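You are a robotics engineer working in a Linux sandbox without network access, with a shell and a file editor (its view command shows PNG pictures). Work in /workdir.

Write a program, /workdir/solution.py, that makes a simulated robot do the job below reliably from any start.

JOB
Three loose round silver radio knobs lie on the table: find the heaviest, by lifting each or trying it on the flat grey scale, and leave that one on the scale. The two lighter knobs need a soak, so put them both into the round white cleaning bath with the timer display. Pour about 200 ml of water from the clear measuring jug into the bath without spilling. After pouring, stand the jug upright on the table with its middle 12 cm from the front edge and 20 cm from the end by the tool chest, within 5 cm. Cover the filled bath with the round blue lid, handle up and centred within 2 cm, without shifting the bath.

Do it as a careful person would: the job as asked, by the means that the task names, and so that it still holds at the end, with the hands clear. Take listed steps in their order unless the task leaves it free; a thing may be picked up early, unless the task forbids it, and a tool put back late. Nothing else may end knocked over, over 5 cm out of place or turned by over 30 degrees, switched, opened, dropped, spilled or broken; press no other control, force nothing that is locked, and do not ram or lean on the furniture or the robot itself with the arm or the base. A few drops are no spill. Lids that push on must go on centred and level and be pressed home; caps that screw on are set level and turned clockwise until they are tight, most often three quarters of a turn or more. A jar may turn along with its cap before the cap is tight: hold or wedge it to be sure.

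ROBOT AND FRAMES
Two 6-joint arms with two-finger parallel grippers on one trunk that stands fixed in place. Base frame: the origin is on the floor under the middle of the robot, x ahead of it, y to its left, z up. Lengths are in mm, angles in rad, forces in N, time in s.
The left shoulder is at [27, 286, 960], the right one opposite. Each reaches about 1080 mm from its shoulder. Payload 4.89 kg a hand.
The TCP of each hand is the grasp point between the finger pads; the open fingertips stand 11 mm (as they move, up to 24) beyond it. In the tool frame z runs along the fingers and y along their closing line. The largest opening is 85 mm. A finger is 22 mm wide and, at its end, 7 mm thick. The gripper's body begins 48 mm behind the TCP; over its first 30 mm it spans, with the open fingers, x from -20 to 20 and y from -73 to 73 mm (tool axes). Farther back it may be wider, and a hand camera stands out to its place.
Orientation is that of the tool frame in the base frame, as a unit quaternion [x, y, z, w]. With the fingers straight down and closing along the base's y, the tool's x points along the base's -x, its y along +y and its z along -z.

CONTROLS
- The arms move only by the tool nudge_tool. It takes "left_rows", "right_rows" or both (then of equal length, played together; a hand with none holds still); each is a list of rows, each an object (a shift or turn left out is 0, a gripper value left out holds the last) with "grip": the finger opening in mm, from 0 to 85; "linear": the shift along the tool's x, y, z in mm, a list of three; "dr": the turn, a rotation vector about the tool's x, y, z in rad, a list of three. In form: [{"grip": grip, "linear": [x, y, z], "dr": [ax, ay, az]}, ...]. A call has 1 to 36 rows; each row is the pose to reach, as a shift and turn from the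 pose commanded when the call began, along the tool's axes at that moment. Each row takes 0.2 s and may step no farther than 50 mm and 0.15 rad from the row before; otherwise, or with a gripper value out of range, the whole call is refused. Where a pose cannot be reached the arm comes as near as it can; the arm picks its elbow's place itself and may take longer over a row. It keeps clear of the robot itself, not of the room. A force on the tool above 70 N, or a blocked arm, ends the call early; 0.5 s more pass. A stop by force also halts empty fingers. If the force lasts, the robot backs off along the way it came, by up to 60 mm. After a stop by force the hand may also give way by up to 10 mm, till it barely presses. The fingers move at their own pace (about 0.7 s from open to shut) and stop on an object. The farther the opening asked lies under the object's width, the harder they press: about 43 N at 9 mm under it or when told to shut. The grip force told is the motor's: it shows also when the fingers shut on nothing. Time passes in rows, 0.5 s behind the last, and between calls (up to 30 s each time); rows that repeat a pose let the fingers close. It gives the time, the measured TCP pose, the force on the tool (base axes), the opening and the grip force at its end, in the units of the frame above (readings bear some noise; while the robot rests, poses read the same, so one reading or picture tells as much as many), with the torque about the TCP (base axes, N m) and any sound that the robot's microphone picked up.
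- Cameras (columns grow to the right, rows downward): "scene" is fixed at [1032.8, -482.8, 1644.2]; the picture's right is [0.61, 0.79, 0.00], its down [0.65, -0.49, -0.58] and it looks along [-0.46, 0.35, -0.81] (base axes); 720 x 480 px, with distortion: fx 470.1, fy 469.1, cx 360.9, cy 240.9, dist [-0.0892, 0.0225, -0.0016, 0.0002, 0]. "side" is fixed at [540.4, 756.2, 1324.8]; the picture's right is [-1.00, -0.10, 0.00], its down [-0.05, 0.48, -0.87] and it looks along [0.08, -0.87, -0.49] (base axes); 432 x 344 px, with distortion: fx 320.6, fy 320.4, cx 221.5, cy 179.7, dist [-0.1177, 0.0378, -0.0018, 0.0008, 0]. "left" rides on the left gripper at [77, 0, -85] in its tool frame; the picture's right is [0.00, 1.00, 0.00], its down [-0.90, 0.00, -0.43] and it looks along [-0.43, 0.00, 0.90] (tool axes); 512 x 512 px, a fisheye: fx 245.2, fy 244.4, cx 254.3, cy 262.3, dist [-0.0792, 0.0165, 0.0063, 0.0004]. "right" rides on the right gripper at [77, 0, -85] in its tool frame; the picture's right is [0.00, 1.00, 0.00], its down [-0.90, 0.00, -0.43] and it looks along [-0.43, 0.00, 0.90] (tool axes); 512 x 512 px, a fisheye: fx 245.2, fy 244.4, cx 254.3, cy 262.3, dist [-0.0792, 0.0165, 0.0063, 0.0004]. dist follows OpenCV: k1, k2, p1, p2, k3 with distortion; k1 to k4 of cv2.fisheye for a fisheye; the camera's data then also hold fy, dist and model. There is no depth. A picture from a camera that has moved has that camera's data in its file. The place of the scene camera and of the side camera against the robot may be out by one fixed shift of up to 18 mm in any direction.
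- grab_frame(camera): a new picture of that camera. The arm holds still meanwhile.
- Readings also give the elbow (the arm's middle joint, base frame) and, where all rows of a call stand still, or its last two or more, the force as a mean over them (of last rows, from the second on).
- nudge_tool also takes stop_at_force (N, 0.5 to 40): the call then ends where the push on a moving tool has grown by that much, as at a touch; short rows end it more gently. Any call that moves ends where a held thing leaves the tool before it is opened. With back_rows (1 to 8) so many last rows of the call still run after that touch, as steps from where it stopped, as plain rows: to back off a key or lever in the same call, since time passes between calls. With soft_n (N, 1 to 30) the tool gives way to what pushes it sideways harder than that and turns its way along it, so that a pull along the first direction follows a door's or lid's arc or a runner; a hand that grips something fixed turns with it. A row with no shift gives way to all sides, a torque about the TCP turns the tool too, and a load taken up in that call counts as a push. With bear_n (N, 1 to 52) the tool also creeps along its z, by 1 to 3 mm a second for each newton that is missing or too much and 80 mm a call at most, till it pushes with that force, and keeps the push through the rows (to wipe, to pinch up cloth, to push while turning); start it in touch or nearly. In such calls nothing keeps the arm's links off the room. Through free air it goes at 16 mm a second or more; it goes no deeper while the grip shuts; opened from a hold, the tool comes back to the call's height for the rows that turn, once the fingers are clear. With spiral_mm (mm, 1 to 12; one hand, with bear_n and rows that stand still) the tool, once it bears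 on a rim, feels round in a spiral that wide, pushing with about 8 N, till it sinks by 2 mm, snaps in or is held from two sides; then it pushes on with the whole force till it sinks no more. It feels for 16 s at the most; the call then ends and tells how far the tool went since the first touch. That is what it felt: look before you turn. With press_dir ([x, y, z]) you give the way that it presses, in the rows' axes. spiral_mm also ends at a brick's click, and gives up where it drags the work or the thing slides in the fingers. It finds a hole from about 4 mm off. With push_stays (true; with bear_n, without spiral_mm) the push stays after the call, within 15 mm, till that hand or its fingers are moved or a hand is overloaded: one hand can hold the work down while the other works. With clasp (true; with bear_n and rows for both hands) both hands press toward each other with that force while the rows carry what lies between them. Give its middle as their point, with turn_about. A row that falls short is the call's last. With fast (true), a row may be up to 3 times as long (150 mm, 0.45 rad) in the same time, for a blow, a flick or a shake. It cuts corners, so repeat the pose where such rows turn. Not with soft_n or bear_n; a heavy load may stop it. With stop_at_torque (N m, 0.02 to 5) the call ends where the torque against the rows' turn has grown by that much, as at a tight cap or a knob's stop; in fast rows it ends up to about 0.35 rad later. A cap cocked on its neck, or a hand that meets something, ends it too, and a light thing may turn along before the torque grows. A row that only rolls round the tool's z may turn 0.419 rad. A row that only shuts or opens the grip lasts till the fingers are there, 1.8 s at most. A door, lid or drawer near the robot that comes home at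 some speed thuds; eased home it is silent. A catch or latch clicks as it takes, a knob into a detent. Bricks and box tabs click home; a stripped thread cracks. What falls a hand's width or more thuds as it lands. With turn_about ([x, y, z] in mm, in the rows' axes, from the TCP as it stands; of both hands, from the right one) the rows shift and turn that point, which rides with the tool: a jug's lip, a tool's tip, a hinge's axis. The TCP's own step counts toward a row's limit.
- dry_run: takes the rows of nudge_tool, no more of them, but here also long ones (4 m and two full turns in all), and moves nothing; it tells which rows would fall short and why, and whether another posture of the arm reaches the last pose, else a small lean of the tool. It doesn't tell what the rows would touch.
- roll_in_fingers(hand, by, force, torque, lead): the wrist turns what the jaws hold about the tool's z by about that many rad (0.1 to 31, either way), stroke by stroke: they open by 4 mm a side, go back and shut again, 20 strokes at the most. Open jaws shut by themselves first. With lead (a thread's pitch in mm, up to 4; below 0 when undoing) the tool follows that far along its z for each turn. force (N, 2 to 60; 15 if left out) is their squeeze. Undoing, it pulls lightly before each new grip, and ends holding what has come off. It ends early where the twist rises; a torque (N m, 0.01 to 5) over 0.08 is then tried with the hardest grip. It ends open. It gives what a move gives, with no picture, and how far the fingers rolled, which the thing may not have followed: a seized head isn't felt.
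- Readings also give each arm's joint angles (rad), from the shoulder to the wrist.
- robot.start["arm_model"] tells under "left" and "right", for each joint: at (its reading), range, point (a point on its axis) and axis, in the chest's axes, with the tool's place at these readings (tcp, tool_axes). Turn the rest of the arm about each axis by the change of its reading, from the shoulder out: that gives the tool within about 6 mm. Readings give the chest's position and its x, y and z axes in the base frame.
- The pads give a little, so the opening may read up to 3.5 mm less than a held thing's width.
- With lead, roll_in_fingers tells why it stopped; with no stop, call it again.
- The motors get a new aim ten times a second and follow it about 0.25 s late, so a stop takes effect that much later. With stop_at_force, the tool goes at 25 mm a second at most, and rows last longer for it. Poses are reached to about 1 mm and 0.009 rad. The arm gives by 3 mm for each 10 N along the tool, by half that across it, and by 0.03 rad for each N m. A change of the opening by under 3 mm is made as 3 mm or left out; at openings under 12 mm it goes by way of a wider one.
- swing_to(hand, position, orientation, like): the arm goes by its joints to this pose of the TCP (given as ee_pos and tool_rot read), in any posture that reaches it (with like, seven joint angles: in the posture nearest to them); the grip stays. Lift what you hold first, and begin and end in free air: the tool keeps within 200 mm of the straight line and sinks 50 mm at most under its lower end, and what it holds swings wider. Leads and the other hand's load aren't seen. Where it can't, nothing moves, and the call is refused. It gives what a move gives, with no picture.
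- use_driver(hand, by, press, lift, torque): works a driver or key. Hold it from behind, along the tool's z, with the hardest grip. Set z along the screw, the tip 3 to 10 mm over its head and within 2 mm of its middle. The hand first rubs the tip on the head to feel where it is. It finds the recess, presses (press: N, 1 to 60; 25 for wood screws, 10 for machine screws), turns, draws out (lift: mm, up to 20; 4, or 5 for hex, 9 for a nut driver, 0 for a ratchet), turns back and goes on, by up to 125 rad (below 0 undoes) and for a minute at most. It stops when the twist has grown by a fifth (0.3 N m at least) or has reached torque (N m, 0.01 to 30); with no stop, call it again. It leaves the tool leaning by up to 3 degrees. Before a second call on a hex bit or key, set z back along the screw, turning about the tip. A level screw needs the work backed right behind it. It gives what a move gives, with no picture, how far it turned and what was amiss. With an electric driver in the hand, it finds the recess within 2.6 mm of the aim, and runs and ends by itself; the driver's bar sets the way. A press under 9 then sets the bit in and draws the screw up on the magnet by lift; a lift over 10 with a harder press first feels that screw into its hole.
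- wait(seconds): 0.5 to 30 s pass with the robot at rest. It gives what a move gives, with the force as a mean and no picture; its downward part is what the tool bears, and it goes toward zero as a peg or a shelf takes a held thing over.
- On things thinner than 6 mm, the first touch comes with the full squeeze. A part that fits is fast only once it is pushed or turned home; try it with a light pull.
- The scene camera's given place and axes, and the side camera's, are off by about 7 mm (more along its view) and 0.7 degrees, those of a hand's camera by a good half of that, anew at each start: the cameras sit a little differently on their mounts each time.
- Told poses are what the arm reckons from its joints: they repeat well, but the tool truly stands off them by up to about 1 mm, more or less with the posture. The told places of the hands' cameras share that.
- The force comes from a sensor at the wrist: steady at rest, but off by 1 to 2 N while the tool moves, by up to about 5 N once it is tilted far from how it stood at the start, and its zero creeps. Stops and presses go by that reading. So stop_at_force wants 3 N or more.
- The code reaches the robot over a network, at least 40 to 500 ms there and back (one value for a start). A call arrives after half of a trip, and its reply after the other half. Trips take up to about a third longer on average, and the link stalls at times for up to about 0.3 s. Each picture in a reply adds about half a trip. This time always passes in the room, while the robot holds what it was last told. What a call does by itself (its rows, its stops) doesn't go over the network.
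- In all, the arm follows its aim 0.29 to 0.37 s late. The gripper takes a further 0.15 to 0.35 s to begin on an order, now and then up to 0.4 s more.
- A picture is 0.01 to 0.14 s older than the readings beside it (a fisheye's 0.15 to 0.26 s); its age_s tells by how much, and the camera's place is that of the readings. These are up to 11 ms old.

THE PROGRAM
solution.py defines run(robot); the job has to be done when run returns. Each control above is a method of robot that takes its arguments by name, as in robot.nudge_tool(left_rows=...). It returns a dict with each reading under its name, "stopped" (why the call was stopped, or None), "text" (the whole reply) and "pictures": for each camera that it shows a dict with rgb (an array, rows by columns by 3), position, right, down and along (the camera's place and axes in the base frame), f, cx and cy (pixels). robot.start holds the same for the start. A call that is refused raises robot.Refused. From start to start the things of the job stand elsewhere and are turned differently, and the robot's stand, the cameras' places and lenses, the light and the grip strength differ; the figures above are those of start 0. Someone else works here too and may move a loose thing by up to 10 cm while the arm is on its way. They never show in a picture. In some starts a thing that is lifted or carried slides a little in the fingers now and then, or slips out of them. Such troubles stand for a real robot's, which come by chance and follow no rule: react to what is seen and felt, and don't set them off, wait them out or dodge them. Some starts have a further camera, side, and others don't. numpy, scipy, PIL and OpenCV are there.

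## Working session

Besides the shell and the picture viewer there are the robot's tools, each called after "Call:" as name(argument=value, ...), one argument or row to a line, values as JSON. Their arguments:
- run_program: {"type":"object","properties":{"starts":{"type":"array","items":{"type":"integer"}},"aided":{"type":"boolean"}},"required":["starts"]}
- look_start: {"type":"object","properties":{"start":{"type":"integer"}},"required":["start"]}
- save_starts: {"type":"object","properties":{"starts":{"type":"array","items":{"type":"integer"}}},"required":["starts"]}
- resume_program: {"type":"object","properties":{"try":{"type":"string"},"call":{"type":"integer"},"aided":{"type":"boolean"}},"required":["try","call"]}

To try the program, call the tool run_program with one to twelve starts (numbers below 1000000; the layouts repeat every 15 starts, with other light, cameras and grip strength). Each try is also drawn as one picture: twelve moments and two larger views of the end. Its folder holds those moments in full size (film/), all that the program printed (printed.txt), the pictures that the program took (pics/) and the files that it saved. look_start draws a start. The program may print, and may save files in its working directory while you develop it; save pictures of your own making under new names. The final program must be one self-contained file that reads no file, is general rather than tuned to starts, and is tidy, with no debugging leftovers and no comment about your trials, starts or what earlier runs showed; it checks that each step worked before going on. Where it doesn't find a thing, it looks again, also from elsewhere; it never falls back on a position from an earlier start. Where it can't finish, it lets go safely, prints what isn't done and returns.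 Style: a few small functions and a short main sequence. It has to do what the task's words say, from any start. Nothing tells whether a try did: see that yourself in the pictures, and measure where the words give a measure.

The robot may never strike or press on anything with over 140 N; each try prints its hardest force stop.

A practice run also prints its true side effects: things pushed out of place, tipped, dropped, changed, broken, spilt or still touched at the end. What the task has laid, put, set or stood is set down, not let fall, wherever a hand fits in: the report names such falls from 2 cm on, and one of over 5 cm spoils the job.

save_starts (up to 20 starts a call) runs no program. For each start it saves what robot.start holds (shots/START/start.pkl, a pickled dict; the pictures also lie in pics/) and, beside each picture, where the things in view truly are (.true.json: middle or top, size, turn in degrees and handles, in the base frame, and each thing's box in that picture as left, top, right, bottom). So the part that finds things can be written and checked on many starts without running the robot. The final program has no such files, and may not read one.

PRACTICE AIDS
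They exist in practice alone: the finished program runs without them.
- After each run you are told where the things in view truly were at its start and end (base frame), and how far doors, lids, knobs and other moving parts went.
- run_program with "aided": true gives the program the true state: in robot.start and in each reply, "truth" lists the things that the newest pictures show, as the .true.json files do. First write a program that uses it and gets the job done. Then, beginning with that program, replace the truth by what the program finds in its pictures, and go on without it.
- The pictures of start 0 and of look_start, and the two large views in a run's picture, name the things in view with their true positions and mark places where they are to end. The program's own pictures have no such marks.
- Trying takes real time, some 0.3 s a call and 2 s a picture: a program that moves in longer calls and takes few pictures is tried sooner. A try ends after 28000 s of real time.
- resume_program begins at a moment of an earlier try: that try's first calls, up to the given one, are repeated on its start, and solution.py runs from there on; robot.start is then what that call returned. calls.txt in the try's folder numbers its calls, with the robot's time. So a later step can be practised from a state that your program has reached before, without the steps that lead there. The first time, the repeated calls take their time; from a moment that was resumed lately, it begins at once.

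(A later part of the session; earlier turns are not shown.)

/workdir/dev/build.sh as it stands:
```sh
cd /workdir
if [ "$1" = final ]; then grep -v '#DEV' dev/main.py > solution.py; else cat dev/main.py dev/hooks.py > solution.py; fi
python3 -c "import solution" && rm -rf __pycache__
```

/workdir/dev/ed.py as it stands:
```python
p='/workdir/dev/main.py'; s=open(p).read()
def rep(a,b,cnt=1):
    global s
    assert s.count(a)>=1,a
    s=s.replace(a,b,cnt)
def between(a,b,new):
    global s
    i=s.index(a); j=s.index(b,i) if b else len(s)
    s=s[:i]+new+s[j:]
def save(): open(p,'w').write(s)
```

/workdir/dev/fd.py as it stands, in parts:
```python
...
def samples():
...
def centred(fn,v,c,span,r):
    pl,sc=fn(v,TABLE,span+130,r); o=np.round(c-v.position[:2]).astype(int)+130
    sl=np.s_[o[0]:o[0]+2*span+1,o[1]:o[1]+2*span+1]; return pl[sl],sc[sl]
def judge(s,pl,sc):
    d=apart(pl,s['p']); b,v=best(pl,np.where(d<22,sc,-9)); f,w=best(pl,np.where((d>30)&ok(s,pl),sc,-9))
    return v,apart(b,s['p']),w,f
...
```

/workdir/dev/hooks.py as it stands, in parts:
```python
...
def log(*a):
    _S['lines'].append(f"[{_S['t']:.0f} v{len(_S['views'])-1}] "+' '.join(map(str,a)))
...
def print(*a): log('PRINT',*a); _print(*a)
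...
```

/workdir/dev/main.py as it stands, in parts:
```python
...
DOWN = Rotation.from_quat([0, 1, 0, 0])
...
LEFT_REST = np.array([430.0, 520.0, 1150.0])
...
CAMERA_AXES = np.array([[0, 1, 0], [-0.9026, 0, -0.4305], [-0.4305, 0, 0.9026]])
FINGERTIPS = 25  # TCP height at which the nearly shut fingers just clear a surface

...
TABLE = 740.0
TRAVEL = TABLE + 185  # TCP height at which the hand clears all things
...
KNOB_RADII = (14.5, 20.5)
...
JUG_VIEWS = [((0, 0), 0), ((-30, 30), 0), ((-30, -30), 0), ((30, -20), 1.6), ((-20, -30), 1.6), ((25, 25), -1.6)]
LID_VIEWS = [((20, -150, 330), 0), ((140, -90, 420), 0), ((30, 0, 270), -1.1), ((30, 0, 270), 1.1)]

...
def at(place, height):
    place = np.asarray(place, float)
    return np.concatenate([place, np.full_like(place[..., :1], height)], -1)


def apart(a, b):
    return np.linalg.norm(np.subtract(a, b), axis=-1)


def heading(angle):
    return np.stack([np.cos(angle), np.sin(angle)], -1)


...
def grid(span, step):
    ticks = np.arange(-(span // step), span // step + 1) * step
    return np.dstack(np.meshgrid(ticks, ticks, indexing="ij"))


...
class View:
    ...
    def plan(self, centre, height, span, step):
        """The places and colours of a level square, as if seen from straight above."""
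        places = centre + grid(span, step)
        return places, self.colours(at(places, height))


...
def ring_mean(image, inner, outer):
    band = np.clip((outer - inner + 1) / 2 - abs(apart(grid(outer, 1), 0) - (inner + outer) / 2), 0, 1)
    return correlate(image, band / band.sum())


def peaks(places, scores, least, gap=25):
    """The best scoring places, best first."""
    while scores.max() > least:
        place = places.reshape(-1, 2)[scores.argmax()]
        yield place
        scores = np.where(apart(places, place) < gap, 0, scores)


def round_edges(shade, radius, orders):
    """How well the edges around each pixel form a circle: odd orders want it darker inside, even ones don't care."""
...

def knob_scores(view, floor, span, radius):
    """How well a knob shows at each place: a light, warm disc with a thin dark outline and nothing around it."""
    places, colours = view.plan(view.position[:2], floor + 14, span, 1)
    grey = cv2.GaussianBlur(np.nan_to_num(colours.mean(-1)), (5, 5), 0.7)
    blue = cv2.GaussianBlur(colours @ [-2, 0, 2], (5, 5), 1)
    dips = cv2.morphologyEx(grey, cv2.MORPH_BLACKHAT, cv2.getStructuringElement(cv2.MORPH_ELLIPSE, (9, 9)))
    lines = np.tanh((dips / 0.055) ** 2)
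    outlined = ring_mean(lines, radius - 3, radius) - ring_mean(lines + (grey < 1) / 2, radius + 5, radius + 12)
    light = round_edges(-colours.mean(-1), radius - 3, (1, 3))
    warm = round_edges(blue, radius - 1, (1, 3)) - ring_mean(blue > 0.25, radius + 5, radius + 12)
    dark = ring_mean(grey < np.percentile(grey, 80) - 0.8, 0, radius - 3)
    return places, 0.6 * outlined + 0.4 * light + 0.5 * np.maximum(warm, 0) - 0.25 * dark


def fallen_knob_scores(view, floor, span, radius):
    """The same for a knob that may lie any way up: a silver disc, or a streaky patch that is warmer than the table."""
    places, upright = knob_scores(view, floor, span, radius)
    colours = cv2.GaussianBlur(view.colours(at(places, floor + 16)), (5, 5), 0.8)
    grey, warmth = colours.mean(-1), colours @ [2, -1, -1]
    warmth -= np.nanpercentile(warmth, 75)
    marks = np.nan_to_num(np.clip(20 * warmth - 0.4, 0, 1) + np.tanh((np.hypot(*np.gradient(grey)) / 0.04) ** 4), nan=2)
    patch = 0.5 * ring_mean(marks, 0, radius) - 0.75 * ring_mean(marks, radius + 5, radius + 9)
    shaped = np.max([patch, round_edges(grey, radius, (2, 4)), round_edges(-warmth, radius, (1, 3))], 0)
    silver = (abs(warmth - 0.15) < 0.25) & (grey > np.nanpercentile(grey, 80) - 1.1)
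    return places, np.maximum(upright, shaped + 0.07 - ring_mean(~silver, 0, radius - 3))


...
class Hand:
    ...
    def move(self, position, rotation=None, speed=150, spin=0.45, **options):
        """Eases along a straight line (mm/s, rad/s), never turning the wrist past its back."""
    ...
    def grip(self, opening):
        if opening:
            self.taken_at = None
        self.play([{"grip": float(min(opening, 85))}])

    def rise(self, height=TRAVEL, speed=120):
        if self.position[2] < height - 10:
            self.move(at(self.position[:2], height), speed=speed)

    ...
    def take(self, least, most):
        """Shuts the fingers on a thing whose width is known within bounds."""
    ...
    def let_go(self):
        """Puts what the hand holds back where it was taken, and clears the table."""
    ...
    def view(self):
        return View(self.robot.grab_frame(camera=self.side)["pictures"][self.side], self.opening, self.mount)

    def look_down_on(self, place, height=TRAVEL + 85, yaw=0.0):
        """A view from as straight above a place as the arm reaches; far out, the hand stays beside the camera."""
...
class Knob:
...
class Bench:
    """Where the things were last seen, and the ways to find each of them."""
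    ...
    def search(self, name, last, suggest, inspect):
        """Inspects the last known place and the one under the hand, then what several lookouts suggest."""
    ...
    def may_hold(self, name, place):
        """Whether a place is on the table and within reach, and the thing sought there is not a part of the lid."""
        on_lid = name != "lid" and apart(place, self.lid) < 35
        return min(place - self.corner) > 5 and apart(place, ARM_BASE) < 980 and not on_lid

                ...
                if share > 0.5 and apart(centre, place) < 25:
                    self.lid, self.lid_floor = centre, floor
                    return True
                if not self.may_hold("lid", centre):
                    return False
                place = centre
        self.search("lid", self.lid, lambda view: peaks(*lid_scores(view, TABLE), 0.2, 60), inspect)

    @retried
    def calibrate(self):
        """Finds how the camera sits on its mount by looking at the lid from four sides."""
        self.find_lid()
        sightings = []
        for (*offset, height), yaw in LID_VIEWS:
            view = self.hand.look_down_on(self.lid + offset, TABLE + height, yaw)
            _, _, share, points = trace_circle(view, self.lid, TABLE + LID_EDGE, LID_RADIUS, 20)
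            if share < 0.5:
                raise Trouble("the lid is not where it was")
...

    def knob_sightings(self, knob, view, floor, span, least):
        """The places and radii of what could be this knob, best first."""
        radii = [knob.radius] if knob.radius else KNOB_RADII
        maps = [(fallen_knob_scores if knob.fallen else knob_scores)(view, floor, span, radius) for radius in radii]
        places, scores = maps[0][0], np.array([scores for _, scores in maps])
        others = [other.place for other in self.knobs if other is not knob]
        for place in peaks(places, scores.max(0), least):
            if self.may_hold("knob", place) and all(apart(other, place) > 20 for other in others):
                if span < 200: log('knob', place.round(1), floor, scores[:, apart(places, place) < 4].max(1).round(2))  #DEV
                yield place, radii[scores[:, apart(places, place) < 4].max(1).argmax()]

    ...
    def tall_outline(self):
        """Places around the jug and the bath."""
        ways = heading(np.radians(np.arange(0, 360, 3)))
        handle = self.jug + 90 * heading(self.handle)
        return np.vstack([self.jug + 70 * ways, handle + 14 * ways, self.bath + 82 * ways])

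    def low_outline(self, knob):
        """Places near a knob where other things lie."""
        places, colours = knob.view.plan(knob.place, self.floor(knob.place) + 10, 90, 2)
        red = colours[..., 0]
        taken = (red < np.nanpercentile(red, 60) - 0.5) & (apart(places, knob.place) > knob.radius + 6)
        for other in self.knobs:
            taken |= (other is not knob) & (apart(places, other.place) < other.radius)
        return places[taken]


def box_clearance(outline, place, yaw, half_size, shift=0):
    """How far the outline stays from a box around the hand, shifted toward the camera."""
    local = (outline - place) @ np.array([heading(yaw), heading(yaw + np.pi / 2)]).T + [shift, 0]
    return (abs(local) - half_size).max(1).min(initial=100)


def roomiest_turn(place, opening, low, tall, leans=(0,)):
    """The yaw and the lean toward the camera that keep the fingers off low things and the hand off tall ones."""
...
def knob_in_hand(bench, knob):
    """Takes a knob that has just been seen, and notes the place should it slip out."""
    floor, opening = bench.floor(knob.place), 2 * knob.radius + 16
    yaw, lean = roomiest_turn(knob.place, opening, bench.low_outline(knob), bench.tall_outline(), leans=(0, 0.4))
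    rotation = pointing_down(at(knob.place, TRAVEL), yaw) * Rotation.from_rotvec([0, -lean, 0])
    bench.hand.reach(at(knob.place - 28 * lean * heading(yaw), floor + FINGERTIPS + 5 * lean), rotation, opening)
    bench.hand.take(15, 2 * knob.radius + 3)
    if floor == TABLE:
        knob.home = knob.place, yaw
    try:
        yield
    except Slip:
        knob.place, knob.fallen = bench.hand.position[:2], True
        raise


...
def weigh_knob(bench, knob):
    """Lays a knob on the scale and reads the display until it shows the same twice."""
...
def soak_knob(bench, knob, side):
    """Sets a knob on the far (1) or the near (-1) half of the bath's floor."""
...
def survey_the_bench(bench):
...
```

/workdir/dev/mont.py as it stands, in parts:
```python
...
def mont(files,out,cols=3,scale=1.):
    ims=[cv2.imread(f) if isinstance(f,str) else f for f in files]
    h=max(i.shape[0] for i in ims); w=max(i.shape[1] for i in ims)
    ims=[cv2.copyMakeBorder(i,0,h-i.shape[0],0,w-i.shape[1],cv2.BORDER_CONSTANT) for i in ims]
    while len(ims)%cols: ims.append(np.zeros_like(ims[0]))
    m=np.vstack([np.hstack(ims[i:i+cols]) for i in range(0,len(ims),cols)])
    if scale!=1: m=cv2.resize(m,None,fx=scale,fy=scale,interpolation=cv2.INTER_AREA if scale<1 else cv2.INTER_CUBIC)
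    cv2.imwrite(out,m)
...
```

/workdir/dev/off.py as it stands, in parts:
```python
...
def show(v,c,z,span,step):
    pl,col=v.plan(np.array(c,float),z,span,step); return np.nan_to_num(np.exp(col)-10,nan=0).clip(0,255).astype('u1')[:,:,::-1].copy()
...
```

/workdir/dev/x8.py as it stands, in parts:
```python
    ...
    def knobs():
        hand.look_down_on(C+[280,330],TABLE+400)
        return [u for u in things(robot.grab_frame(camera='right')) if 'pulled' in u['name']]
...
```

View /workdir/dev/m.png

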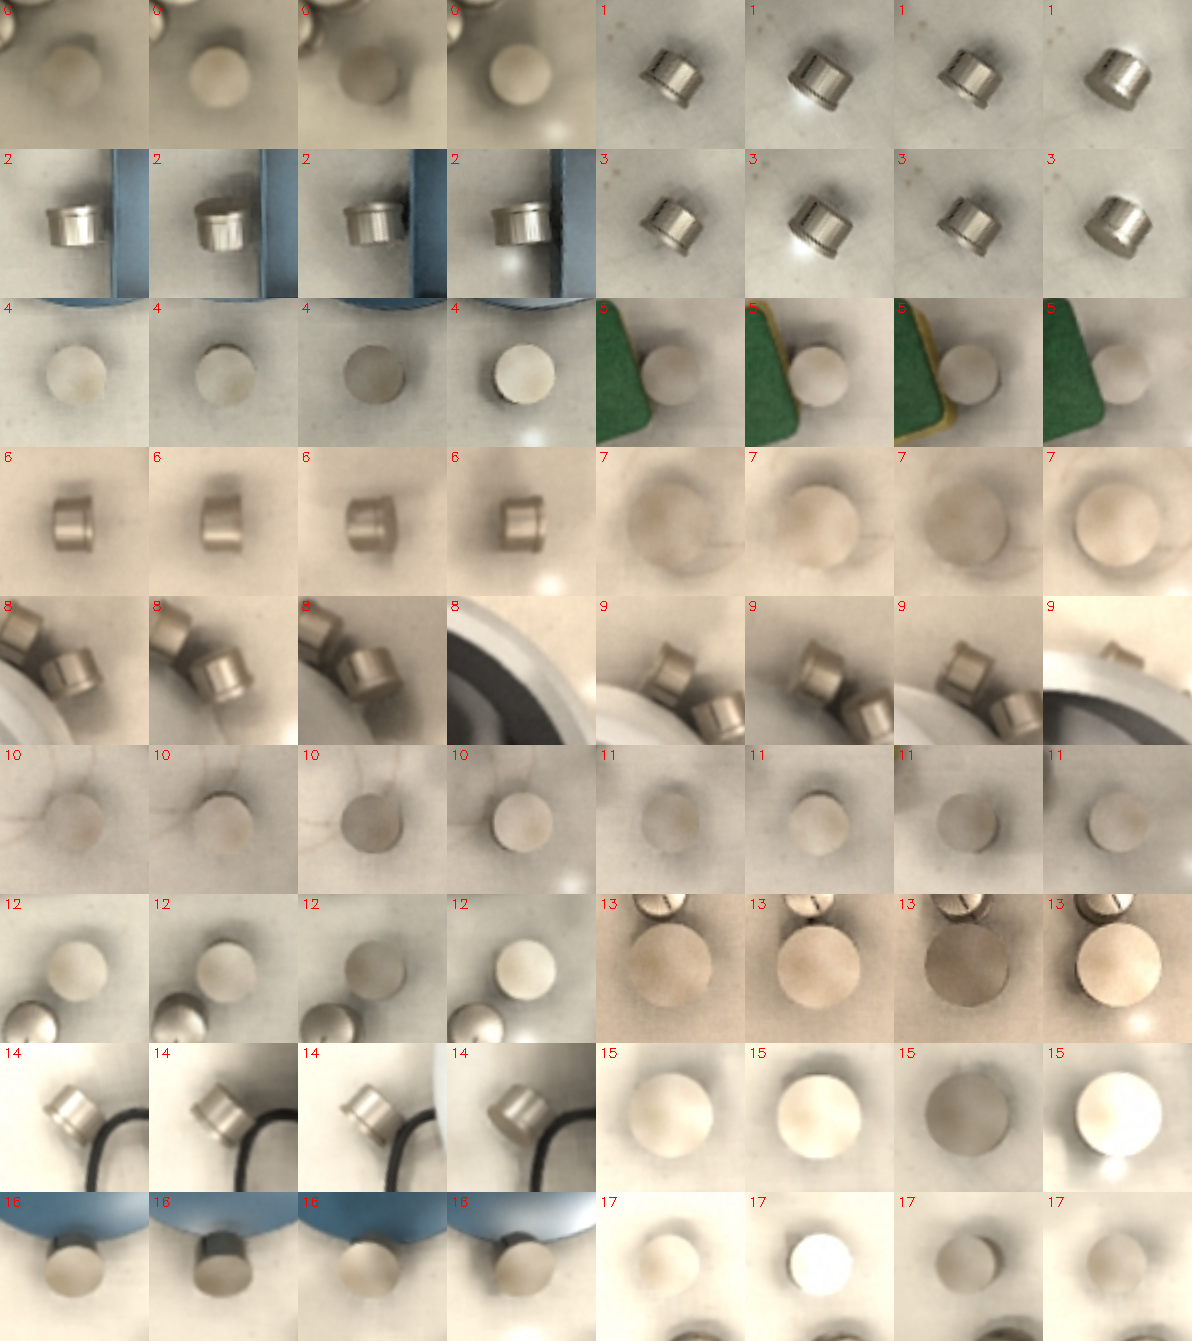

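```bash
cd /workdir/dev; cat > fd2.py <<'E'
from fd import *
def make(h,dr,sv):
    def fn(view, floor, span, radius):
        places, upright = knob_scores(view, floor, span, radius)
        colours = cv2.GaussianBlur(view.colours(at(places, floor + h)), (5, 5), 0.8)
        grey, warmth = colours.mean(-1), colours @ [2, -1, -1]
        warmth -= np.nanpercentile(warmth, 75)
        marks = np.nan_to_num(np.clip(20 * warmth - 0.4, 0, 1) + np.tanh((np.hypot(*np.gradient(grey)) / 0.04) ** 4), nan=2)
        patch = 0.5 * ring_mean(marks, 0, radius) - 0.75 * ring_mean(marks, radius + 5, radius + 9)
        shaped = np.max([patch, round_edges(grey, radius+dr, (2, 4)), round_edges(-warmth, radius+dr, (1, 3))], 0)
        silver = (abs(warmth - 0.15) < 0.25) & (grey > np.nanpercentile(grey, 80) - 1.1)
        if sv: silver |= grey>5.5
        return places, np.maximum(upright, shaped + 0.07 - ring_mean(~silver, 0, radius - 3))
    return fn
S=samples()
for h,dr,sv in ((16,0,0),(18,0,1),(19,0,1),(19,0.5,1),(19,1,1),(19,-.5,1)):
    R={k:[] for k in ('mean','top3','top2')}
    for s in S:
        M=[centred(make(h,dr,sv),v,s['V'][0].position[:2],110,s['r']) for v in s['V']]; pl=M[0][0]; A=np.sort([m[1] for m in M],0)
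        for k,sc in (('mean',A.mean(0)),('top3',A[1:].mean(0)),('top2',A[2:].mean(0))): R[k].append(judge(s,pl,sc)[:3])
    for k,r in R.items():
        r=np.array(r); print(h,dr,sv,k,'true',np.sort(r[:,0])[:5],'err',np.sort(r[:,1])[-2:],'false',np.sort(r[:,2])[-3:])
E
python3 fd2.py
```

```text
16 0 0 mean true [0.34 0.35 0.36 0.39 0.41] err [4.71 4.98] false [0.26 0.27 0.27]
16 0 0 top3 true [0.44 0.45 0.45 0.46 0.46] err [3.04 4.98] false [0.3  0.31 0.32]
16 0 0 top2 true [0.46 0.49 0.51 0.51 0.52] err [3.05 3.08] false [0.32 0.34 0.35]
18 0 1 mean true [0.35 0.43 0.43 0.43 0.44] err [3.77 4.98] false [0.26 0.27 0.27]
18 0 1 top3 true [0.45 0.47 0.47 0.48 0.49] err [3.04 4.98] false [0.31 0.32 0.32]
18 0 1 top2 true [0.47 0.51 0.51 0.52 0.53] err [3.23 5.27] false [0.33 0.35 0.36]
19 0 1 mean true [0.35 0.42 0.44 0.44 0.44] err [3.77 4.98] false [0.26 0.26 0.26]
19 0 1 top3 true [0.44 0.47 0.47 0.49 0.49] err [3.04 4.98] false [0.3  0.32 0.32]
19 0 1 top2 true [0.46 0.51 0.53 0.53 0.53] err [3.23 5.27] false [0.34 0.35 0.37]
19 0.5 1 mean true [0.35 0.41 0.42 0.42 0.43] err [3.77 4.98] false [0.26 0.26 0.26]
19 0.5 1 top3 true [0.43 0.46 0.47 0.47 0.49] err [3.04 4.98] false [0.31 0.32 0.32]
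19 0.5 1 top2 true [0.44 0.49 0.5  0.53 0.53] err [3.23 5.27] false [0.34 0.35 0.37]
19 1 1 mean true [0.35 0.38 0.4  0.4  0.4 ] err [3.77 4.98] false [0.26 0.26 0.26]
19 1 1 top3 true [0.41 0.41 0.42 0.45 0.46] err [3.08 4.98] false [0.3  0.32 0.32]
19 1 1 top2 true [0.42 0.43 0.44 0.49 0.5 ] err [3.23 5.27] false [0.34 0.35 0.37]
19 -0.5 1 mean true [0.35 0.41 0.42 0.43 0.44] err [3.77 4.98] false [0.26 0.26 0.27]
19 -0.5 1 top3 true [0.44 0.44 0.45 0.47 0.47] err [3.04 4.98] false [0.31 0.32 0.32]
19 -0.5 1 top2 true [0.46 0.48 0.48 0.49 0.53] err [3.23 5.27] false [0.34 0.35 0.37]
```

```bash
cd /workdir/dev; python3 - <<'E'
from ed import *
rep("def knob_scores(view, floor, span, radius):","def knob_scores(view, near, floor, span, radius):")
rep("view.plan(view.position[:2], floor + 14, span, 1)","view.plan(near, floor + 14, span, 1)")
rep("def fallen_knob_scores(view, floor, span, radius):","def fallen_knob_scores(view, near, floor, span, radius):")
rep("upright = knob_scores(view, floor, span, radius)","upright = knob_scores(view, near, floor, span, radius)")
rep("at(places, floor + 16)","at(places, floor + 18)")
rep("""    silver = (abs(warmth - 0.15) < 0.25) & (grey > np.nanpercentile(grey, 80) - 1.1)
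""","""    silver = (abs(warmth - 0.15) < 0.25) & (grey > np.nanpercentile(grey, 80) - 1.1) | (grey > GLARE)
""")
rep("""FINGERTIPS = 25 ""","""GLARE = 5.5  # log brightness from which the camera's colours wash out
FINGERTIPS = 25 """)
rep("""LID_VIEWS = ""","""FALLEN_KNOB_VIEWS = [((-70, 0), 0), ((35, 60), 0), ((35, -60), 0), ((0, 0), 0)]
LID_VIEWS = """)
between("    def knob_sightings(","    @retried\n    def find_knobs",'''    def knob_sightings(self, knob, views, floor, span, least):
        """The places and radii of what could be this knob, best first, each judged by its two best views."""
        radii = [knob.radius] if knob.radius else KNOB_RADII
        scoring = fallen_knob_scores if knob.fallen else knob_scores
        near = views[-1].position[:2]
        places = near + grid(span, 1)
        scores = np.sort([[scoring(view, places, floor, radius) for radius in radii] for view in views], 0)[-2:].mean(0)
        for other in self.knobs:
            if other is not knob:
                scores[:, apart(places, other.place) < other.radius + 6] = 0
        for place in peaks(places, scores.max(0), least):
            if self.may_hold("knob", place):
                if span < 200: log('knob', place.round(1), floor, scores[:, apart(places, place) < 4].max(1).round(2))  #DEV
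                yield place, radii[scores[:, apart(places, place) < 4].max(1).argmax()]

    def inspect_knob(self, knob, place):
        lookouts = FALLEN_KNOB_VIEWS if knob.fallen else [((0, 0), 0)]
        for _ in range(3):
            floor = self.floor(place)
            views = [self.hand.look_down_on(place + offset, floor + 270, yaw) for offset, yaw in lookouts]
            sightings = list(self.knob_sightings(knob, views, floor, 130, 0.40 if knob.radius else 0.45))
            if not sightings:
                return False
            spot, radius = min(sightings, key=lambda sighting: apart(sighting[0], place))
            if apart(spot, place) < 20:
                knob.place, knob.radius, knob.view = spot, radius, views[-1]
                return True
            place = spot

    def find_knob(self, knob):
        def suggest(view):
            return [place for place, _ in self.knob_sightings(knob, [view], TABLE, 300, 0.33 if knob.radius else 0.40)]
        self.search("knob", knob.place, suggest, lambda place: self.inspect_knob(knob, place))

''')
rep("""        for other in self.knobs:
            if other is not knob:
                scores[:, apart(places, other.place) < other.radius + 6] = 0
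        for place in peaks(places, scores.max(0), least):
            if self.may_hold("knob", place):
""","""        others = [other for other in self.knobs if other is not knob]
        for place in peaks(places, scores.max(0), least):
            if self.may_hold("knob", place) and all(apart(other.place, place) > other.radius + 6 for other in others):
""")
rep("def knob_scores(view, near, floor, span, radius):","def knob_scores(view, places, floor, radius):")
rep("    places, colours = view.plan(near, floor + 14, span, 1)","    colours = view.colours(at(places, floor + 14))")
rep("    return places, 0.6 * outlined","    return 0.6 * outlined")
rep("def fallen_knob_scores(view, near, floor, span, radius):","def fallen_knob_scores(view, places, floor, radius):")
rep("    places, upright = knob_scores(view, near, floor, span, radius)","    upright = knob_scores(view, places, floor, radius)")
rep("    return places, np.maximum(upright","    return np.maximum(upright")
rep("take(15, 2 * knob.radius + 3)","take(15, 2 * knob.radius + 6)")
save()
E
cat > fd3.py <<'E'
from fd import *
for n,s in enumerate(samples()):
    b=Bench(None); b.corner,b.lid,b.bath=map(np.array,(s['corner'],s['lid'],s['bath'])); k=Knob(s['p'],s['r'],fallen=True)
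    rr=[20.5,14.5] if s['r']<20 else [14.5,14.5]
    b.knobs=[k]+[Knob(o,r) for o,r in zip(s['others'],rr)]
    print(n,[round(apart(p,s['p'])) for p,_ in b.knob_sightings(k,s['V'][::-1],TABLE,130,0.4)],[[round(apart(p,s['p'])) for p,_ in b.knob_sightings(k,[v],TABLE,300,0.33)] for v in s['far']])
E
python3 fd3.py
cat > x9.py <<'E'

def things(r):
    t=r['truth']; return t['things'] if isinstance(t,dict) else t
def run(robot):
    hand=Hand(robot,'right'); Hand(robot,'left').move(LEFT_REST)
    bench=Bench(hand); survey_the_bench(bench); C=bench.corner
    rng=np.random.default_rng(int(abs(hand.mount[0])*1e6))
    bench.knobs.sort(key=lambda knob: knob.radius)
    @retried
    def drop(bench,knob):
        bench.find_knob(knob)
        with knob_in_hand(bench,knob):
            p=C+[265,390]+rng.uniform(-30,30,2)
            hand.rise(TABLE+175); hand.move(at(p,TABLE+175),DOWN)
            hand.move(at(p,TABLE+rng.uniform(105,150)),Rotation.from_rotvec([-rng.uniform(0.85,1.15),0,0])*DOWN,spin=0.45); hand.grip(70)
            hand.move(at(p,TRAVEL),DOWN)
        knob.place,knob.fallen=p,True
    for knob in bench.knobs:
        drop(bench,knob); log('DROPPED')
        try:
            bench.find_knob(knob)
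            u=min((u for u in things(robot.grab_frame(camera='right')) if 'pulled' in u['name']),key=lambda u:apart(u['centre'][:2],knob.place))
            print('found',u['centre'],u['tilt'],(knob.place-u['centre'][:2]).round())
            weigh_knob(bench,knob)
            if knob.radius<20: soak_knob(bench,knob,1 if knob is bench.knobs[0] else -1)
        except Trouble as t: print('FAIL',t); hand.let_go()
    hand.rise()
E
cd ..; cat dev/main.py dev/x9.py dev/hooks.py > solution.py; python3 -c "import solution"
```

```text
0 [2] [[5, 229], [2, 364, 23]]
1 [3] [[1, 530, 255], [377, 197, 235, 458, 422]]
2 [3] [[396, 5, 49], [2, 151, 38, 179, 255, 206]]
3 [3] [[1], [378, 199, 457, 423]]
4 [2] [[1], [147, 5, 119, 283, 222]]
5 [1] [[2, 270], [13, 369, 481]]
6 [2] [[1, 261, 232], [1, 212, 134, 342, 345]]
7 [2] [[4], [2, 392]]
8 [3] [[353, 2, 136], [263, 421, 559, 134]]
9 [3] [[3, 332, 103], [285, 433, 567, 146]]
10 [2] [[2], [2, 370]]
11 [2] [[3], [13, 475]]
12 [2] [[2, 320], [2]]
13 [1] [[2], [2]]
14 [3] [[123, 257, 410, 458], [546, 692]]
15 [1] [[2], [1, 176]]
16 [1] [[1], [1, 124, 252, 231]]
17 [1] [[1, 223, 104], [4, 152, 286]]
```

Call:
run_program(
  starts=[720,106,102,108,109,104],
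  aided=true,
)

```text
start 720: the program ran to its end; ended at 615 s after 318 calls; force stops 0; side effects: none; picture: runs/032_start720/film.png
truly, at the start (base frame, mm): pulled tuning knob middle [671.0, 38.0, 749.0], turned -180.0 degrees; parts scale pan top [513.0, 220.0, 758.0], turned -90.0 degrees; pulled tone knob middle [620.0, -46.0, 749.0], turned 174.0 degrees; ultrasonic bath middle [892.0, -140.0, 800.0], turned -180.0 degrees; pulled tone knob middle [603.0, -150.0, 749.0], turned 22.0 degrees; water jug middle [469.0, -279.0, 812.0], turned -87.0 degrees; table end top [480.0, -180.0, 740.0], turned -90.0 degrees; bath lid middle [478.0, 31.0, 756.0], turned -94.0 degrees; parts scale middle [495.0, 220.0, 749.0], turned -90.0 degrees; sponge middle [620.0, -270.0, 756.0]; parts scale tare button middle [409.0, 165.0, 759.0], slid to -0.0 (shut 0.0, open 2.0)
truly, at the end (base frame, mm): pulled tuning knob middle [511.0, 218.0, 767.0], turned -177.0 degrees; parts scale pan top [513.0, 220.0, 758.0], turned -90.0 degrees; pulled tone knob middle [908.0, -146.0, 809.0], turned -159.0 degrees; ultrasonic bath middle [892.0, -140.0, 800.0], turned -180.0 degrees; pulled tone knob middle [879.0, -156.0, 809.0], turned -169.0 degrees; water jug middle [469.0, -279.0, 812.0], turned -87.0 degrees; table end top [480.0, -180.0, 740.0], turned -90.0 degrees; bath lid middle [478.0, 31.0, 756.0], turned -94.0 degrees; parts scale middle [495.0, 220.0, 749.0], turned -90.0 degrees; parts scale tare button middle [409.0, 165.0, 759.0], slid to -0.0 (shut 0.0, open 2.0); sorting tray middle [678.0, 215.0, 750.0], turned -90.0 degrees; dial cord pulley middle [647.0, 465.0, 756.0], turned to 0.0 degrees (shut 0.0, open 360.0);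 three pulley bracket middle [655.0, 462.0, 753.0], turned -90.0 degrees; tuner circuit board middle [780.0, 25.0, 749.0], turned -82.0 degrees; snapped dial cord middle [697.0, 504.0, 751.0]; zip bag middle [864.0, 358.0, 742.0], its own corners [[787.0, 278.0, 744.0], [948.0, 287.0, 745.0], [940.0, 436.0, 743.0], [780.0, 428.0, 745.0]], 100% lying open
truly, parts that move: parts scale tare button slides from 0 (shut) to 2 (open) mm: -0 at the start, -0 to -0 on the way, -0 at the end; bath start button slides from 0 (shut) to 2 (open) mm: -0 at the start, -0 to -0 on the way, -0 at the end; dial cord pulley turns from 0 (shut) to 360 (open) degrees: 0 at the start, 0 to 0 on the way, 0 at the end; soldering station heat knob turns from 0 (shut) to 270 (open) degrees: 0 at the start, 0 to 0 on the way, 0 at the end; soldering station power button slides from 0 (shut) to 2 (open) mm: -0 at the start, -0 to -0 on the way, -0 at the end; dial cord pulley turns from 0 (shut) to 360 (open) degrees: 0 at the start, 0 to 0 on the way, 0 at the end; dial cord pulley turns from 0 (shut) to 360 (open) degrees: -0 at the start, -0 to -0 on the way, -0 at the end; dial cord pulley turns from 0 (shut) to 360 (open) degrees: -0 at the start, -0 to -0 on the way, -0 at the end
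drop: the held thing slipped out; trying again
found [585.0, -186.0, 754.0] 94 [ 0. -1.]
The 29 mm knob weighs 14 g
found [525.0, -58.0, 754.0] 94 [ 0. -0.]
The 29 mm knob weighs 14 g
found [602.0, 34.0, 749.0] 0 [-0. -1.]
The 41 mm knob weighs 30 g

start 106: the program ran to its end; ended at 664 s after 292 calls; force stops 0; side effects: old knob was dropped, not set down; pulled tone knob was let fall 9 cm into its place; picture: runs/032_start106/film.png
truly, at the start (base frame, mm): pulled tuning knob middle [696.0, 16.0, 749.0], turned 162.0 degrees; parts scale pan top [513.0, 220.0, 758.0], turned -90.0 degrees; pulled tone knob middle [791.0, -67.0, 749.0], turned -44.0 degrees; ultrasonic bath middle [930.0, -186.0, 800.0], turned -90.0 degrees; pulled tone knob middle [604.0, -135.0, 749.0], turned -53.0 degrees; water jug middle [439.0, -226.0, 812.0], turned 14.0 degrees; table end top [480.0, -180.0, 740.0], turned -90.0 degrees; bath lid middle [500.0, 28.0, 756.0], turned 3.0 degrees; parts scale middle [495.0, 220.0, 749.0], turned -90.0 degrees; parts scale tare button middle [409.0, 165.0, 759.0], slid to -0.0 (shut 0.0, open 2.0); sorting tray middle [678.0, 215.0, 750.0], turned -90.0 degrees; sponge middle [620.0, -270.0, 756.0]; tuner circuit board middle [780.0, 25.0, 749.0], turned -82.0 degrees
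truly, at the end (base frame, mm): pulled tuning knob middle [510.0, 219.0, 767.0], turned 164.0 degrees; parts scale pan top [513.0, 220.0, 758.0], turned -90.0 degrees; pulled tone knob middle [600.0, 119.0, 749.0], turned -107.0 degrees; ultrasonic bath middle [930.0, -186.0, 800.0], turned -90.0 degrees; pulled tone knob middle [928.0, -191.0, 804.0], turned -12.0 degrees; water jug middle [439.0, -226.0, 812.0], turned 14.0 degrees; table end top [480.0, -180.0, 740.0], turned -90.0 degrees; bath lid middle [500.0, 28.0, 756.0], turned 3.0 degrees; parts scale middle [495.0, 220.0, 749.0], turned -90.0 degrees; parts scale tare button middle [409.0, 165.0, 759.0], slid to -0.0 (shut 0.0, open 2.0); sorting tray middle [678.0, 215.0, 750.0], turned -90.0 degrees; dial cord pulley middle [647.0, 465.0, 756.0], turned to 0.0 degrees (shut 0.0, open 360.0); three pulley bracket middle [655.0, 462.0, 753.0], turned -90.0 degrees; dial cord pulley middle [657.0, 483.0, 744.0], turned to -0.0 degrees (shut 0.0, open 360.0); tuner circuit board middle [780.0, 25.0, 749.0], turned -82.0 degrees; snapped dial cord middle [697.0, 504.0, 751.0]
truly, parts that move: parts scale tare button slides from 0 (shut) to 2 (open) mm: -0 at the start, -0 to -0 on the way, -0 at the end; bath start button slides from 0 (shut) to 2 (open) mm: -0 at the start, -0 to -0 on the way, -0 at the end; soldering station heat knob turns from 0 (shut) to 270 (open) degrees: 0 at the start, 0 to 0 on the way, 0 at the end; dial cord pulley turns from 0 (shut) to 360 (open) degrees: 0 at the start, 0 to 0 on the way, 0 at the end; dial cord pulley turns from 0 (shut) to 360 (open) degrees: 0 at the start, 0 to 0 on the way, 0 at the end; dial cord pulley turns from 0 (shut) to 360 (open) degrees: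 -0 at the start, -0 to -0 on the way, -0 at the end; soldering station power button slides from 0 (shut) to 2 (open) mm: -0 at the start, -0 to -0 on the way, -0 at the end; dial cord pulley turns from 0 (shut) to 360 (open) degrees: -0 at the start, -0 to -0 on the way, -0 at the end
found [600.0, 119.0, 749.0] 0 [1. 1.]
weigh_knob: the fingers shut to 0 mm; trying again
weigh_knob: the fingers shut to 0 mm; trying again
weigh_knob: the fingers shut to 0 mm; trying again
FAIL the fingers shut to 0 mm
found [605.0, -169.0, 749.0] 0 [ 1. -0.]
The 29 mm knob weighs 14 g
found [612.0, 24.0, 749.0] 0 [ 2. -1.]
The 41 mm knob weighs 30 g

start 102: the program ran to its end; ended at 539 s after 280 calls; force stops 0; side effects: none; picture: runs/032_start102/film.png
truly, at the start (base frame, mm): pulled tuning knob middle [629.0, 19.0, 749.0], turned -168.0 degrees; parts scale pan top [463.0, 220.0, 758.0], turned -90.0 degrees; pulled tone knob middle [625.0, -80.0, 749.0], turned -78.0 degrees; ultrasonic bath middle [813.0, -162.0, 800.0], turned -23.0 degrees; pulled tone knob middle [608.0, -145.0, 749.0], turned -66.0 degrees; water jug middle [393.0, -218.0, 812.0], turned 74.0 degrees; table end top [430.0, -180.0, 740.0], turned -90.0 degrees; bath lid middle [430.0, 20.0, 756.0], turned -90.0 degrees; sponge middle [570.0, -270.0, 756.0]; parts scale middle [445.0, 220.0, 749.0], turned -90.0 degrees; sorting tray middle [628.0, 215.0, 750.0], turned -90.0 degrees
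truly, at the end (base frame, mm): pulled tuning knob middle [461.0, 221.0, 767.0], turned 104.0 degrees; parts scale pan top [463.0, 220.0, 758.0], turned -90.0 degrees; pulled tone knob middle [834.0, -145.0, 809.0], turned -158.0 degrees; ultrasonic bath middle [813.0, -162.0, 800.0], turned -23.0 degrees; pulled tone knob middle [803.0, -155.0, 804.0], turned -35.0 degrees; water jug middle [393.0, -218.0, 812.0], turned 74.0 degrees; table end top [430.0, -180.0, 740.0], turned -90.0 degrees; bath lid middle [430.0, 20.0, 756.0], turned -90.0 degrees; parts scale middle [445.0, 220.0, 749.0], turned -90.0 degrees; parts scale tare button middle [359.0, 165.0, 759.0], slid to -0.0 (shut 0.0, open 2.0); sorting tray middle [628.0, 215.0, 750.0], turned -90.0 degrees; dial cord pulley middle [597.0, 465.0, 756.0], turned to 0.0 degrees (shut 0.0, open 360.0); three pulley bracket middle [605.0, 462.0, 753.0], turned -90.0 degrees; dial cord pulley middle [606.0, 467.0, 747.0], turned to -0.0 degrees (shut 0.0, open 360.0); dial cord pulley middle [607.0, 483.0, 744.0], turned to -0.0 degrees (shut 0.0, open 360.0); tuner circuit board middle [730.0, 25.0, 749.0], turned -82.0 degrees
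truly, parts that move: dial cord pulley turns from 0 (shut) to 360 (open) degrees: 0 at the start, 0 to 0 on the way, 0 at the end; dial cord pulley turns from 0 (shut) to 360 (open) degrees: -0 at the start, -0 to -0 on the way, -0 at the end; dial cord pulley turns from 0 (shut) to 360 (open) degrees: -0 at the start, -0 to -0 on the way, -0 at the end; bath start button slides from 0 (shut) to 2 (open) mm: -0 at the start, -0 to -0 on the way, -0 at the end; parts scale tare button slides from 0 (shut) to 2 (open) mm: -0 at the start, -0 to -0 on the way, -0 at the end; dial cord pulley turns from 0 (shut) to 360 (open) degrees: 0 at the start, 0 to 0 on the way, 0 at the end; soldering station heat knob turns from 0 (shut) to 270 (open) degrees: 0 at the start, 0 to 0 on the way, 0 at the end; soldering station power button slides from 0 (shut) to 2 (open) mm: -0 at the start, -0 to -0 on the way, -0 at the end
found [577.0, -173.0, 754.0] 94 [-0. -0.]
The 29 mm knob weighs 14 g
found [592.0, 29.0, 749.0] 0 [2. 3.]
The 29 mm knob weighs 14 g
found [555.0, -53.0, 749.0] 180 [2. 2.]
The 41 mm knob weighs 30 g

start 108: the program ran to its end; ended at 531 s after 290 calls; force stops 0; side effects: none; picture: runs/032_start108/film.png
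truly, at the start (base frame, mm): pulled tuning knob middle [648.0, -7.0, 749.0], turned 59.0 degrees; parts scale pan top [463.0, 170.0, 758.0], turned -90.0 degrees; pulled tone knob middle [612.0, -84.0, 749.0], turned -65.0 degrees; ultrasonic bath middle [791.0, -331.0, 800.0], turned -20.0 degrees; pulled tone knob middle [579.0, -224.0, 749.0], turned 38.0 degrees; water jug middle [364.0, -272.0, 812.0], turned -88.0 degrees; table end top [430.0, -230.0, 740.0], turned -90.0 degrees; bath lid middle [447.0, -18.0, 756.0], turned -82.0 degrees; sponge middle [570.0, -320.0, 756.0]; parts scale tare button middle [359.0, 115.0, 759.0], slid to -0.0 (shut 0.0, open 2.0); parts scale middle [445.0, 170.0, 749.0], turned -90.0 degrees
truly, at the end (base frame, mm): pulled tuning knob middle [461.0, 170.0, 767.0], turned -61.0 degrees; parts scale pan top [463.0, 170.0, 758.0], turned -90.0 degrees; pulled tone knob middle [813.0, -318.0, 804.0], turned -164.0 degrees; ultrasonic bath middle [791.0, -331.0, 800.0], turned -20.0 degrees; pulled tone knob middle [780.0, -323.0, 804.0], turned 108.0 degrees; water jug middle [364.0, -272.0, 812.0], turned -88.0 degrees; table end top [430.0, -230.0, 740.0], turned -90.0 degrees; bath lid middle [447.0, -18.0, 756.0], turned -82.0 degrees; parts scale middle [445.0, 170.0, 749.0], turned -90.0 degrees; parts scale tare button middle [359.0, 115.0, 759.0], slid to -0.0 (shut 0.0, open 2.0); sorting tray middle [628.0, 165.0, 750.0], turned -90.0 degrees; dial cord pulley middle [597.0, 415.0, 756.0], turned to 0.0 degrees (shut 0.0, open 360.0); three pulley bracket middle [605.0, 412.0, 753.0], turned -90.0 degrees; dial cord pulley middle [606.0, 418.0, 747.0], turned to -0.0 degrees (shut 0.0, open 360.0); tuner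 circuit board middle [730.0, -25.0, 749.0], turned -82.0 degrees; snapped dial cord middle [647.0, 454.0, 751.0]
truly, parts that move: parts scale tare button slides from 0 (shut) to 2 (open) mm: -0 at the start, -0 to -0 on the way, -0 at the end; dial cord pulley turns from 0 (shut) to 360 (open) degrees: 0 at the start, 0 to 0 on the way, 0 at the end; soldering station heat knob turns from 0 (shut) to 270 (open) degrees: 0 at the start, 0 to 0 on the way, 0 at the end; dial cord pulley turns from 0 (shut) to 360 (open) degrees: 0 at the start, 0 to 0 on the way, 0 at the end; dial cord pulley turns from 0 (shut) to 360 (open) degrees: -0 at the start, -0 to -0 on the way, -0 at the end; soldering station power button slides from 0 (shut) to 2 (open) mm: -0 at the start, -0 to -0 on the way, -0 at the end; dial cord pulley turns from 0 (shut) to 360 (open) degrees: -0 at the start, -0 to -0 on the way, -0 at the end
found [590.0, -248.0, 750.0] 180 [ 2. -1.]
The 29 mm knob weighs 14 g
found [575.0, -251.0, 749.0] 0 [ 1. -1.]
The 29 mm knob weighs 14 g
found [564.0, 19.0, 749.0] 180 [1. 0.]
The 41 mm knob weighs 30 g

start 109: the program ran to its end; ended at 518 s after 282 calls; force stops 0; side effects: none; picture: runs/032_start109/film.png
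truly, at the start (base frame, mm): pulled tuning knob middle [688.0, 53.0, 749.0], turned 173.0 degrees; parts scale pan top [513.0, 220.0, 758.0], turned -90.0 degrees; pulled tone knob middle [691.0, -34.0, 749.0], turned 31.0 degrees; ultrasonic bath middle [872.0, -196.0, 800.0], turned -7.0 degrees; pulled tone knob middle [655.0, -105.0, 749.0], turned -14.0 degrees; water jug middle [444.0, -270.0, 812.0], turned 86.0 degrees; table end top [480.0, -180.0, 740.0], turned -90.0 degrees; bath lid middle [523.0, 22.0, 756.0], turned -94.0 degrees; sponge middle [620.0, -270.0, 756.0]; parts scale middle [495.0, 220.0, 749.0], turned -90.0 degrees; sorting tray middle [678.0, 215.0, 750.0], turned -90.0 degrees; parts scale tare button middle [409.0, 165.0, 759.0], slid to -0.0 (shut 0.0, open 2.0); dial cord pulley middle [647.0, 465.0, 756.0], turned to 0.0 degrees (shut 0.0, open 360.0)
truly, at the end (base frame, mm): pulled tuning knob middle [512.0, 220.0, 767.0], turned 125.0 degrees; parts scale pan top [513.0, 220.0, 758.0], turned -90.0 degrees; pulled tone knob middle [891.0, -179.0, 804.0], turned 2.0 degrees; ultrasonic bath middle [872.0, -196.0, 800.0], turned -7.0 degrees; pulled tone knob middle [858.0, -188.0, 804.0], turned 27.0 degrees; water jug middle [444.0, -270.0, 812.0], turned 86.0 degrees; table end top [480.0, -180.0, 740.0], turned -90.0 degrees; bath lid middle [520.0, 23.0, 756.0], turned -94.0 degrees; parts scale middle [495.0, 220.0, 749.0], turned -90.0 degrees; parts scale tare button middle [409.0, 165.0, 759.0], slid to -0.0 (shut 0.0, open 2.0); sorting tray middle [678.0, 215.0, 750.0], turned -90.0 degrees; dial cord pulley middle [647.0, 465.0, 756.0], turned to 0.0 degrees (shut 0.0, open 360.0); three pulley bracket middle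 [655.0, 462.0, 753.0], turned -90.0 degrees; dial cord pulley middle [656.0, 468.0, 747.0], turned to -0.0 degrees (shut 0.0, open 360.0); tuner circuit board middle [780.0, 25.0, 749.0], turned -82.0 degrees; snapped dial cord middle [697.0, 504.0, 751.0]
truly, parts that move: parts scale tare button slides from 0 (shut) to 2 (open) mm: -0 at the start, -0 to -0 on the way, -0 at the end; dial cord pulley turns from 0 (shut) to 360 (open) degrees: 0 at the start, 0 to 0 on the way, 0 at the end; bath start button slides from 0 (shut) to 2 (open) mm: -0 at the start, -0 to -0 on the way, -0 at the end; soldering station heat knob turns from 0 (shut) to 270 (open) degrees: 0 at the start, 0 to 0 on the way, 0 at the end; dial cord pulley turns from 0 (shut) to 360 (open) degrees: 0 at the start, 0 to 0 on the way, 0 at the end; dial cord pulley turns from 0 (shut) to 360 (open) degrees: -0 at the start, -0 to -0 on the way, -0 at the end; soldering station power button slides from 0 (shut) to 2 (open) mm: -0 at the start, -0 to -0 on the way, -0 at the end; dial cord pulley turns from 0 (shut) to 360 (open) degrees: -0 at the start, -0 to -0 on the way, -0 at the end
found [662.0, 26.0, 749.0] 0 [4. 1.]
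The 29 mm knob weighs 14 g
found [602.0, 120.0, 749.0] 180 [3. 0.]
The 29 mm knob weighs 14 g
found [689.0, 14.0, 749.0] 0 [ 3. -0.]
The 41 mm knob weighs 30 g

start 104: the program ran to its end; ended at 509 s after 290 calls; force stops 0; side effects: none; picture: runs/032_start104/film.png
truly, at the start (base frame, mm): pulled tuning knob middle [677.0, 5.0, 749.0], turned -156.0 degrees; parts scale pan top [513.0, 170.0, 758.0], turned -90.0 degrees; pulled tone knob middle [688.0, -173.0, 749.0], turned -80.0 degrees; ultrasonic bath middle [854.0, -230.0, 800.0], turned -168.0 degrees; pulled tone knob middle [571.0, -223.0, 749.0], turned 34.0 degrees; water jug middle [460.0, -305.0, 812.0], turned -90.0 degrees; table end top [480.0, -230.0, 740.0], turned -90.0 degrees; bath lid middle [480.0, -30.0, 756.0], turned -90.0 degrees; parts scale tare button middle [409.0, 115.0, 759.0], slid to -0.0 (shut 0.0, open 2.0); parts scale middle [495.0, 170.0, 749.0], turned -90.0 degrees; sponge middle [620.0, -320.0, 756.0]
truly, at the end (base frame, mm): pulled tuning knob middle [512.0, 169.0, 767.0], turned 114.0 degrees; parts scale pan top [513.0, 170.0, 758.0], turned -90.0 degrees; pulled tone knob middle [874.0, -238.0, 804.0], turned -65.0 degrees; ultrasonic bath middle [854.0, -230.0, 800.0], turned -168.0 degrees; pulled tone knob middle [840.0, -247.0, 804.0], turned -122.0 degrees; water jug middle [460.0, -305.0, 812.0], turned -90.0 degrees; table end top [480.0, -230.0, 740.0], turned -90.0 degrees; bath lid middle [480.0, -30.0, 756.0], turned -90.0 degrees; parts scale middle [495.0, 170.0, 749.0], turned -90.0 degrees; parts scale tare button middle [409.0, 115.0, 759.0], slid to -0.0 (shut 0.0, open 2.0); sorting tray middle [678.0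, 165.0, 750.0], turned -90.0 degrees; dial cord pulley middle [647.0, 415.0, 756.0], turned to 0.0 degrees (shut 0.0, open 360.0); three pulley bracket middle [655.0, 412.0, 753.0], turned -90.0 degrees; dial cord pulley middle [656.0, 417.0, 747.0], turned to -0.0 degrees (shut 0.0, open 360.0); dial cord pulley middle [657.0, 433.0, 744.0], turned to -0.0 degrees (shut 0.0, open 360.0); tuner circuit board middle [780.0, -25.0, 749.0], turned -82.0 degrees
truly, parts that move: parts scale tare button slides from 0 (shut) to 2 (open) mm: -0 at the start, -0 to -0 on the way, -0 at the end; bath start button slides from 0 (shut) to 2 (open) mm: -0 at the start, -0 to -0 on the way, -0 at the end; dial cord pulley turns from 0 (shut) to 360 (open) degrees: 0 at the start, 0 to 0 on the way, 0 at the end; dial cord pulley turns from 0 (shut) to 360 (open) degrees: -0 at the start, -0 to -0 on the way, -0 at the end; dial cord pulley turns from 0 (shut) to 360 (open) degrees: -0 at the start, -0 to -0 on the way, -0 at the end; dial cord pulley turns from 0 (shut) to 360 (open) degrees: 0 at the start, 0 to 0 on the way, 0 at the end; soldering station heat knob turns from 0 (shut) to 270 (open) degrees: 0 at the start, 0 to 0 on the way, 0 at the end; soldering station power button slides from 0 (shut) to 2 (open) mm: -0 at the start, -0 to -0 on the way, -0 at the end
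found [645.0, -195.0, 749.0] 0 [ 1. -1.]
The 29 mm knob weighs 14 g
found [656.0, -240.0, 749.0] 180 [ 1. -1.]
The 29 mm knob weighs 14 g
found [605.0, 23.0, 749.0] 180 [1. 0.]
The 41 mm knob weighs 30 g
```

```bash
cd /workdir; sh dev/build.sh final; sed -n '/DROPPED/,/FAIL/p' runs/032_start106/log.txt | head -20 | cut -c1-170; cd dev; python3 - <<'E'
from off import *
V=views('032_start106')
L=[l for l in open('../runs/032_start106/log.txt')]
k=next(i for i,l in enumerate(L) if 'shut to 0' in l); i=int(re.match(r'\[\d+ v(\d+)',L[k])[1])
b=Bench(None); b.bath=np.array([942,-186]); b.display=np.array([409,220]); b.jug=np.array([426,-230]); b.handle=0.24
kn=Knob(np.array([601,120.]),14.5,V[i]); b.knobs=[kn]
low=b.low_outline(kn); yaw,lean=roomiest_turn(kn.place,45,low,b.tall_outline(),(0,.4)); print(np.degrees(yaw),lean)
print([(int(a),round(box_clearance(low,kn.place,np.radians(a),(12,34.5)))) for a in range(-110,151,10)])
im=show(V[i],kn.place,750,90,0.3); im2=im.copy()
for p in low: cv2.circle(im2,tuple(((p-kn.place)/0.3+300).astype(int)[::-1].tolist()),1,(0,0,255),-1)
box=[(kn.place+a*heading(yaw)+c*heading(yaw+np.pi/2)-kn.place)[::-1]/0.3+300 for a,c in((11,30),(11,-30),(-11,-30),(-11,30))]
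cv2.polylines(im2,[np.int32(box)],True,(0,255,0))
mont([im,im2],'m.png',2,0.8)
E
```

```text
[181 v31] DROPPED
[192 v35] knob [601.3 118.9] 740.0 [0.44]
[212 v39] knob [601.5 119.6] 740.0 [0.61]
[212 v39] PRINT found [600.0, 119.0, 749.0] 0 [1. 1.]
[233 v43] knob [599.9 120.4] 740.0 [0.61]
[233 v43] knob [547.9 162.4] 740.0 [0.45]
[248 v43] STOP stopped in row 6 (right hand): the force on the tool changed by as much as was asked; the  [600.0, 121.0, 779.3] [0.2, -0.4, 1.7]
[253 v43] PRINT weigh_knob: the fingers shut to 0 mm; trying again
[276 v47] knob [599.5 120.6] 740.0 [0.6]
[290 v47] STOP stopped in row 5 (right hand): the force on the tool changed by as much as was asked; the  [600.1, 121.0, 779.6] [-0.6, -0.7, 2.6]
[295 v47] PRINT weigh_knob: the fingers shut to 0 mm; trying again
[318 v51] knob [600.1 119.7] 740.0 [0.6]
[318 v51] knob [546.1 163.7] 740.0 [0.45]
[332 v51] STOP stopped in row 6 (right hand): the force on the tool changed by as much as was asked; the  [600.2, 119.9, 779.1] [0.7, -0.7, 1.4]
[337 v51] PRINT weigh_knob: the fingers shut to 0 mm; trying again
[360 v55] knob [601.8 119.4] 740.0 [0.61]
[360 v55] knob [546.8 161.4] 740.0 [0.45]
[374 v55] STOP stopped in row 6 (right hand): the force on the tool changed by as much as was asked; the  [602.7, 119.8, 779.1] [0.4, -0.4, 1.2]
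[379 v55] PRINT FAIL the fingers shut to 0 mm
[417 v56] DROPPED
0.0 0
[(-110, -2), (-100, -2), (-90, 0), (-80, -1), (-70, -2), (-60, -1), (-50, -1), (-40, 5), (-30, 4), (-20, 8), (-10, 12), (0, 20), (10, 19), (20, 15), (30, 10), (40, 5), (50, 1), (60, -1), (70, -2), (80, -2), (90, 0), (100, -1), (110, -2), (120, -1), (130, -1), (140, 5), (150, 4)]
```

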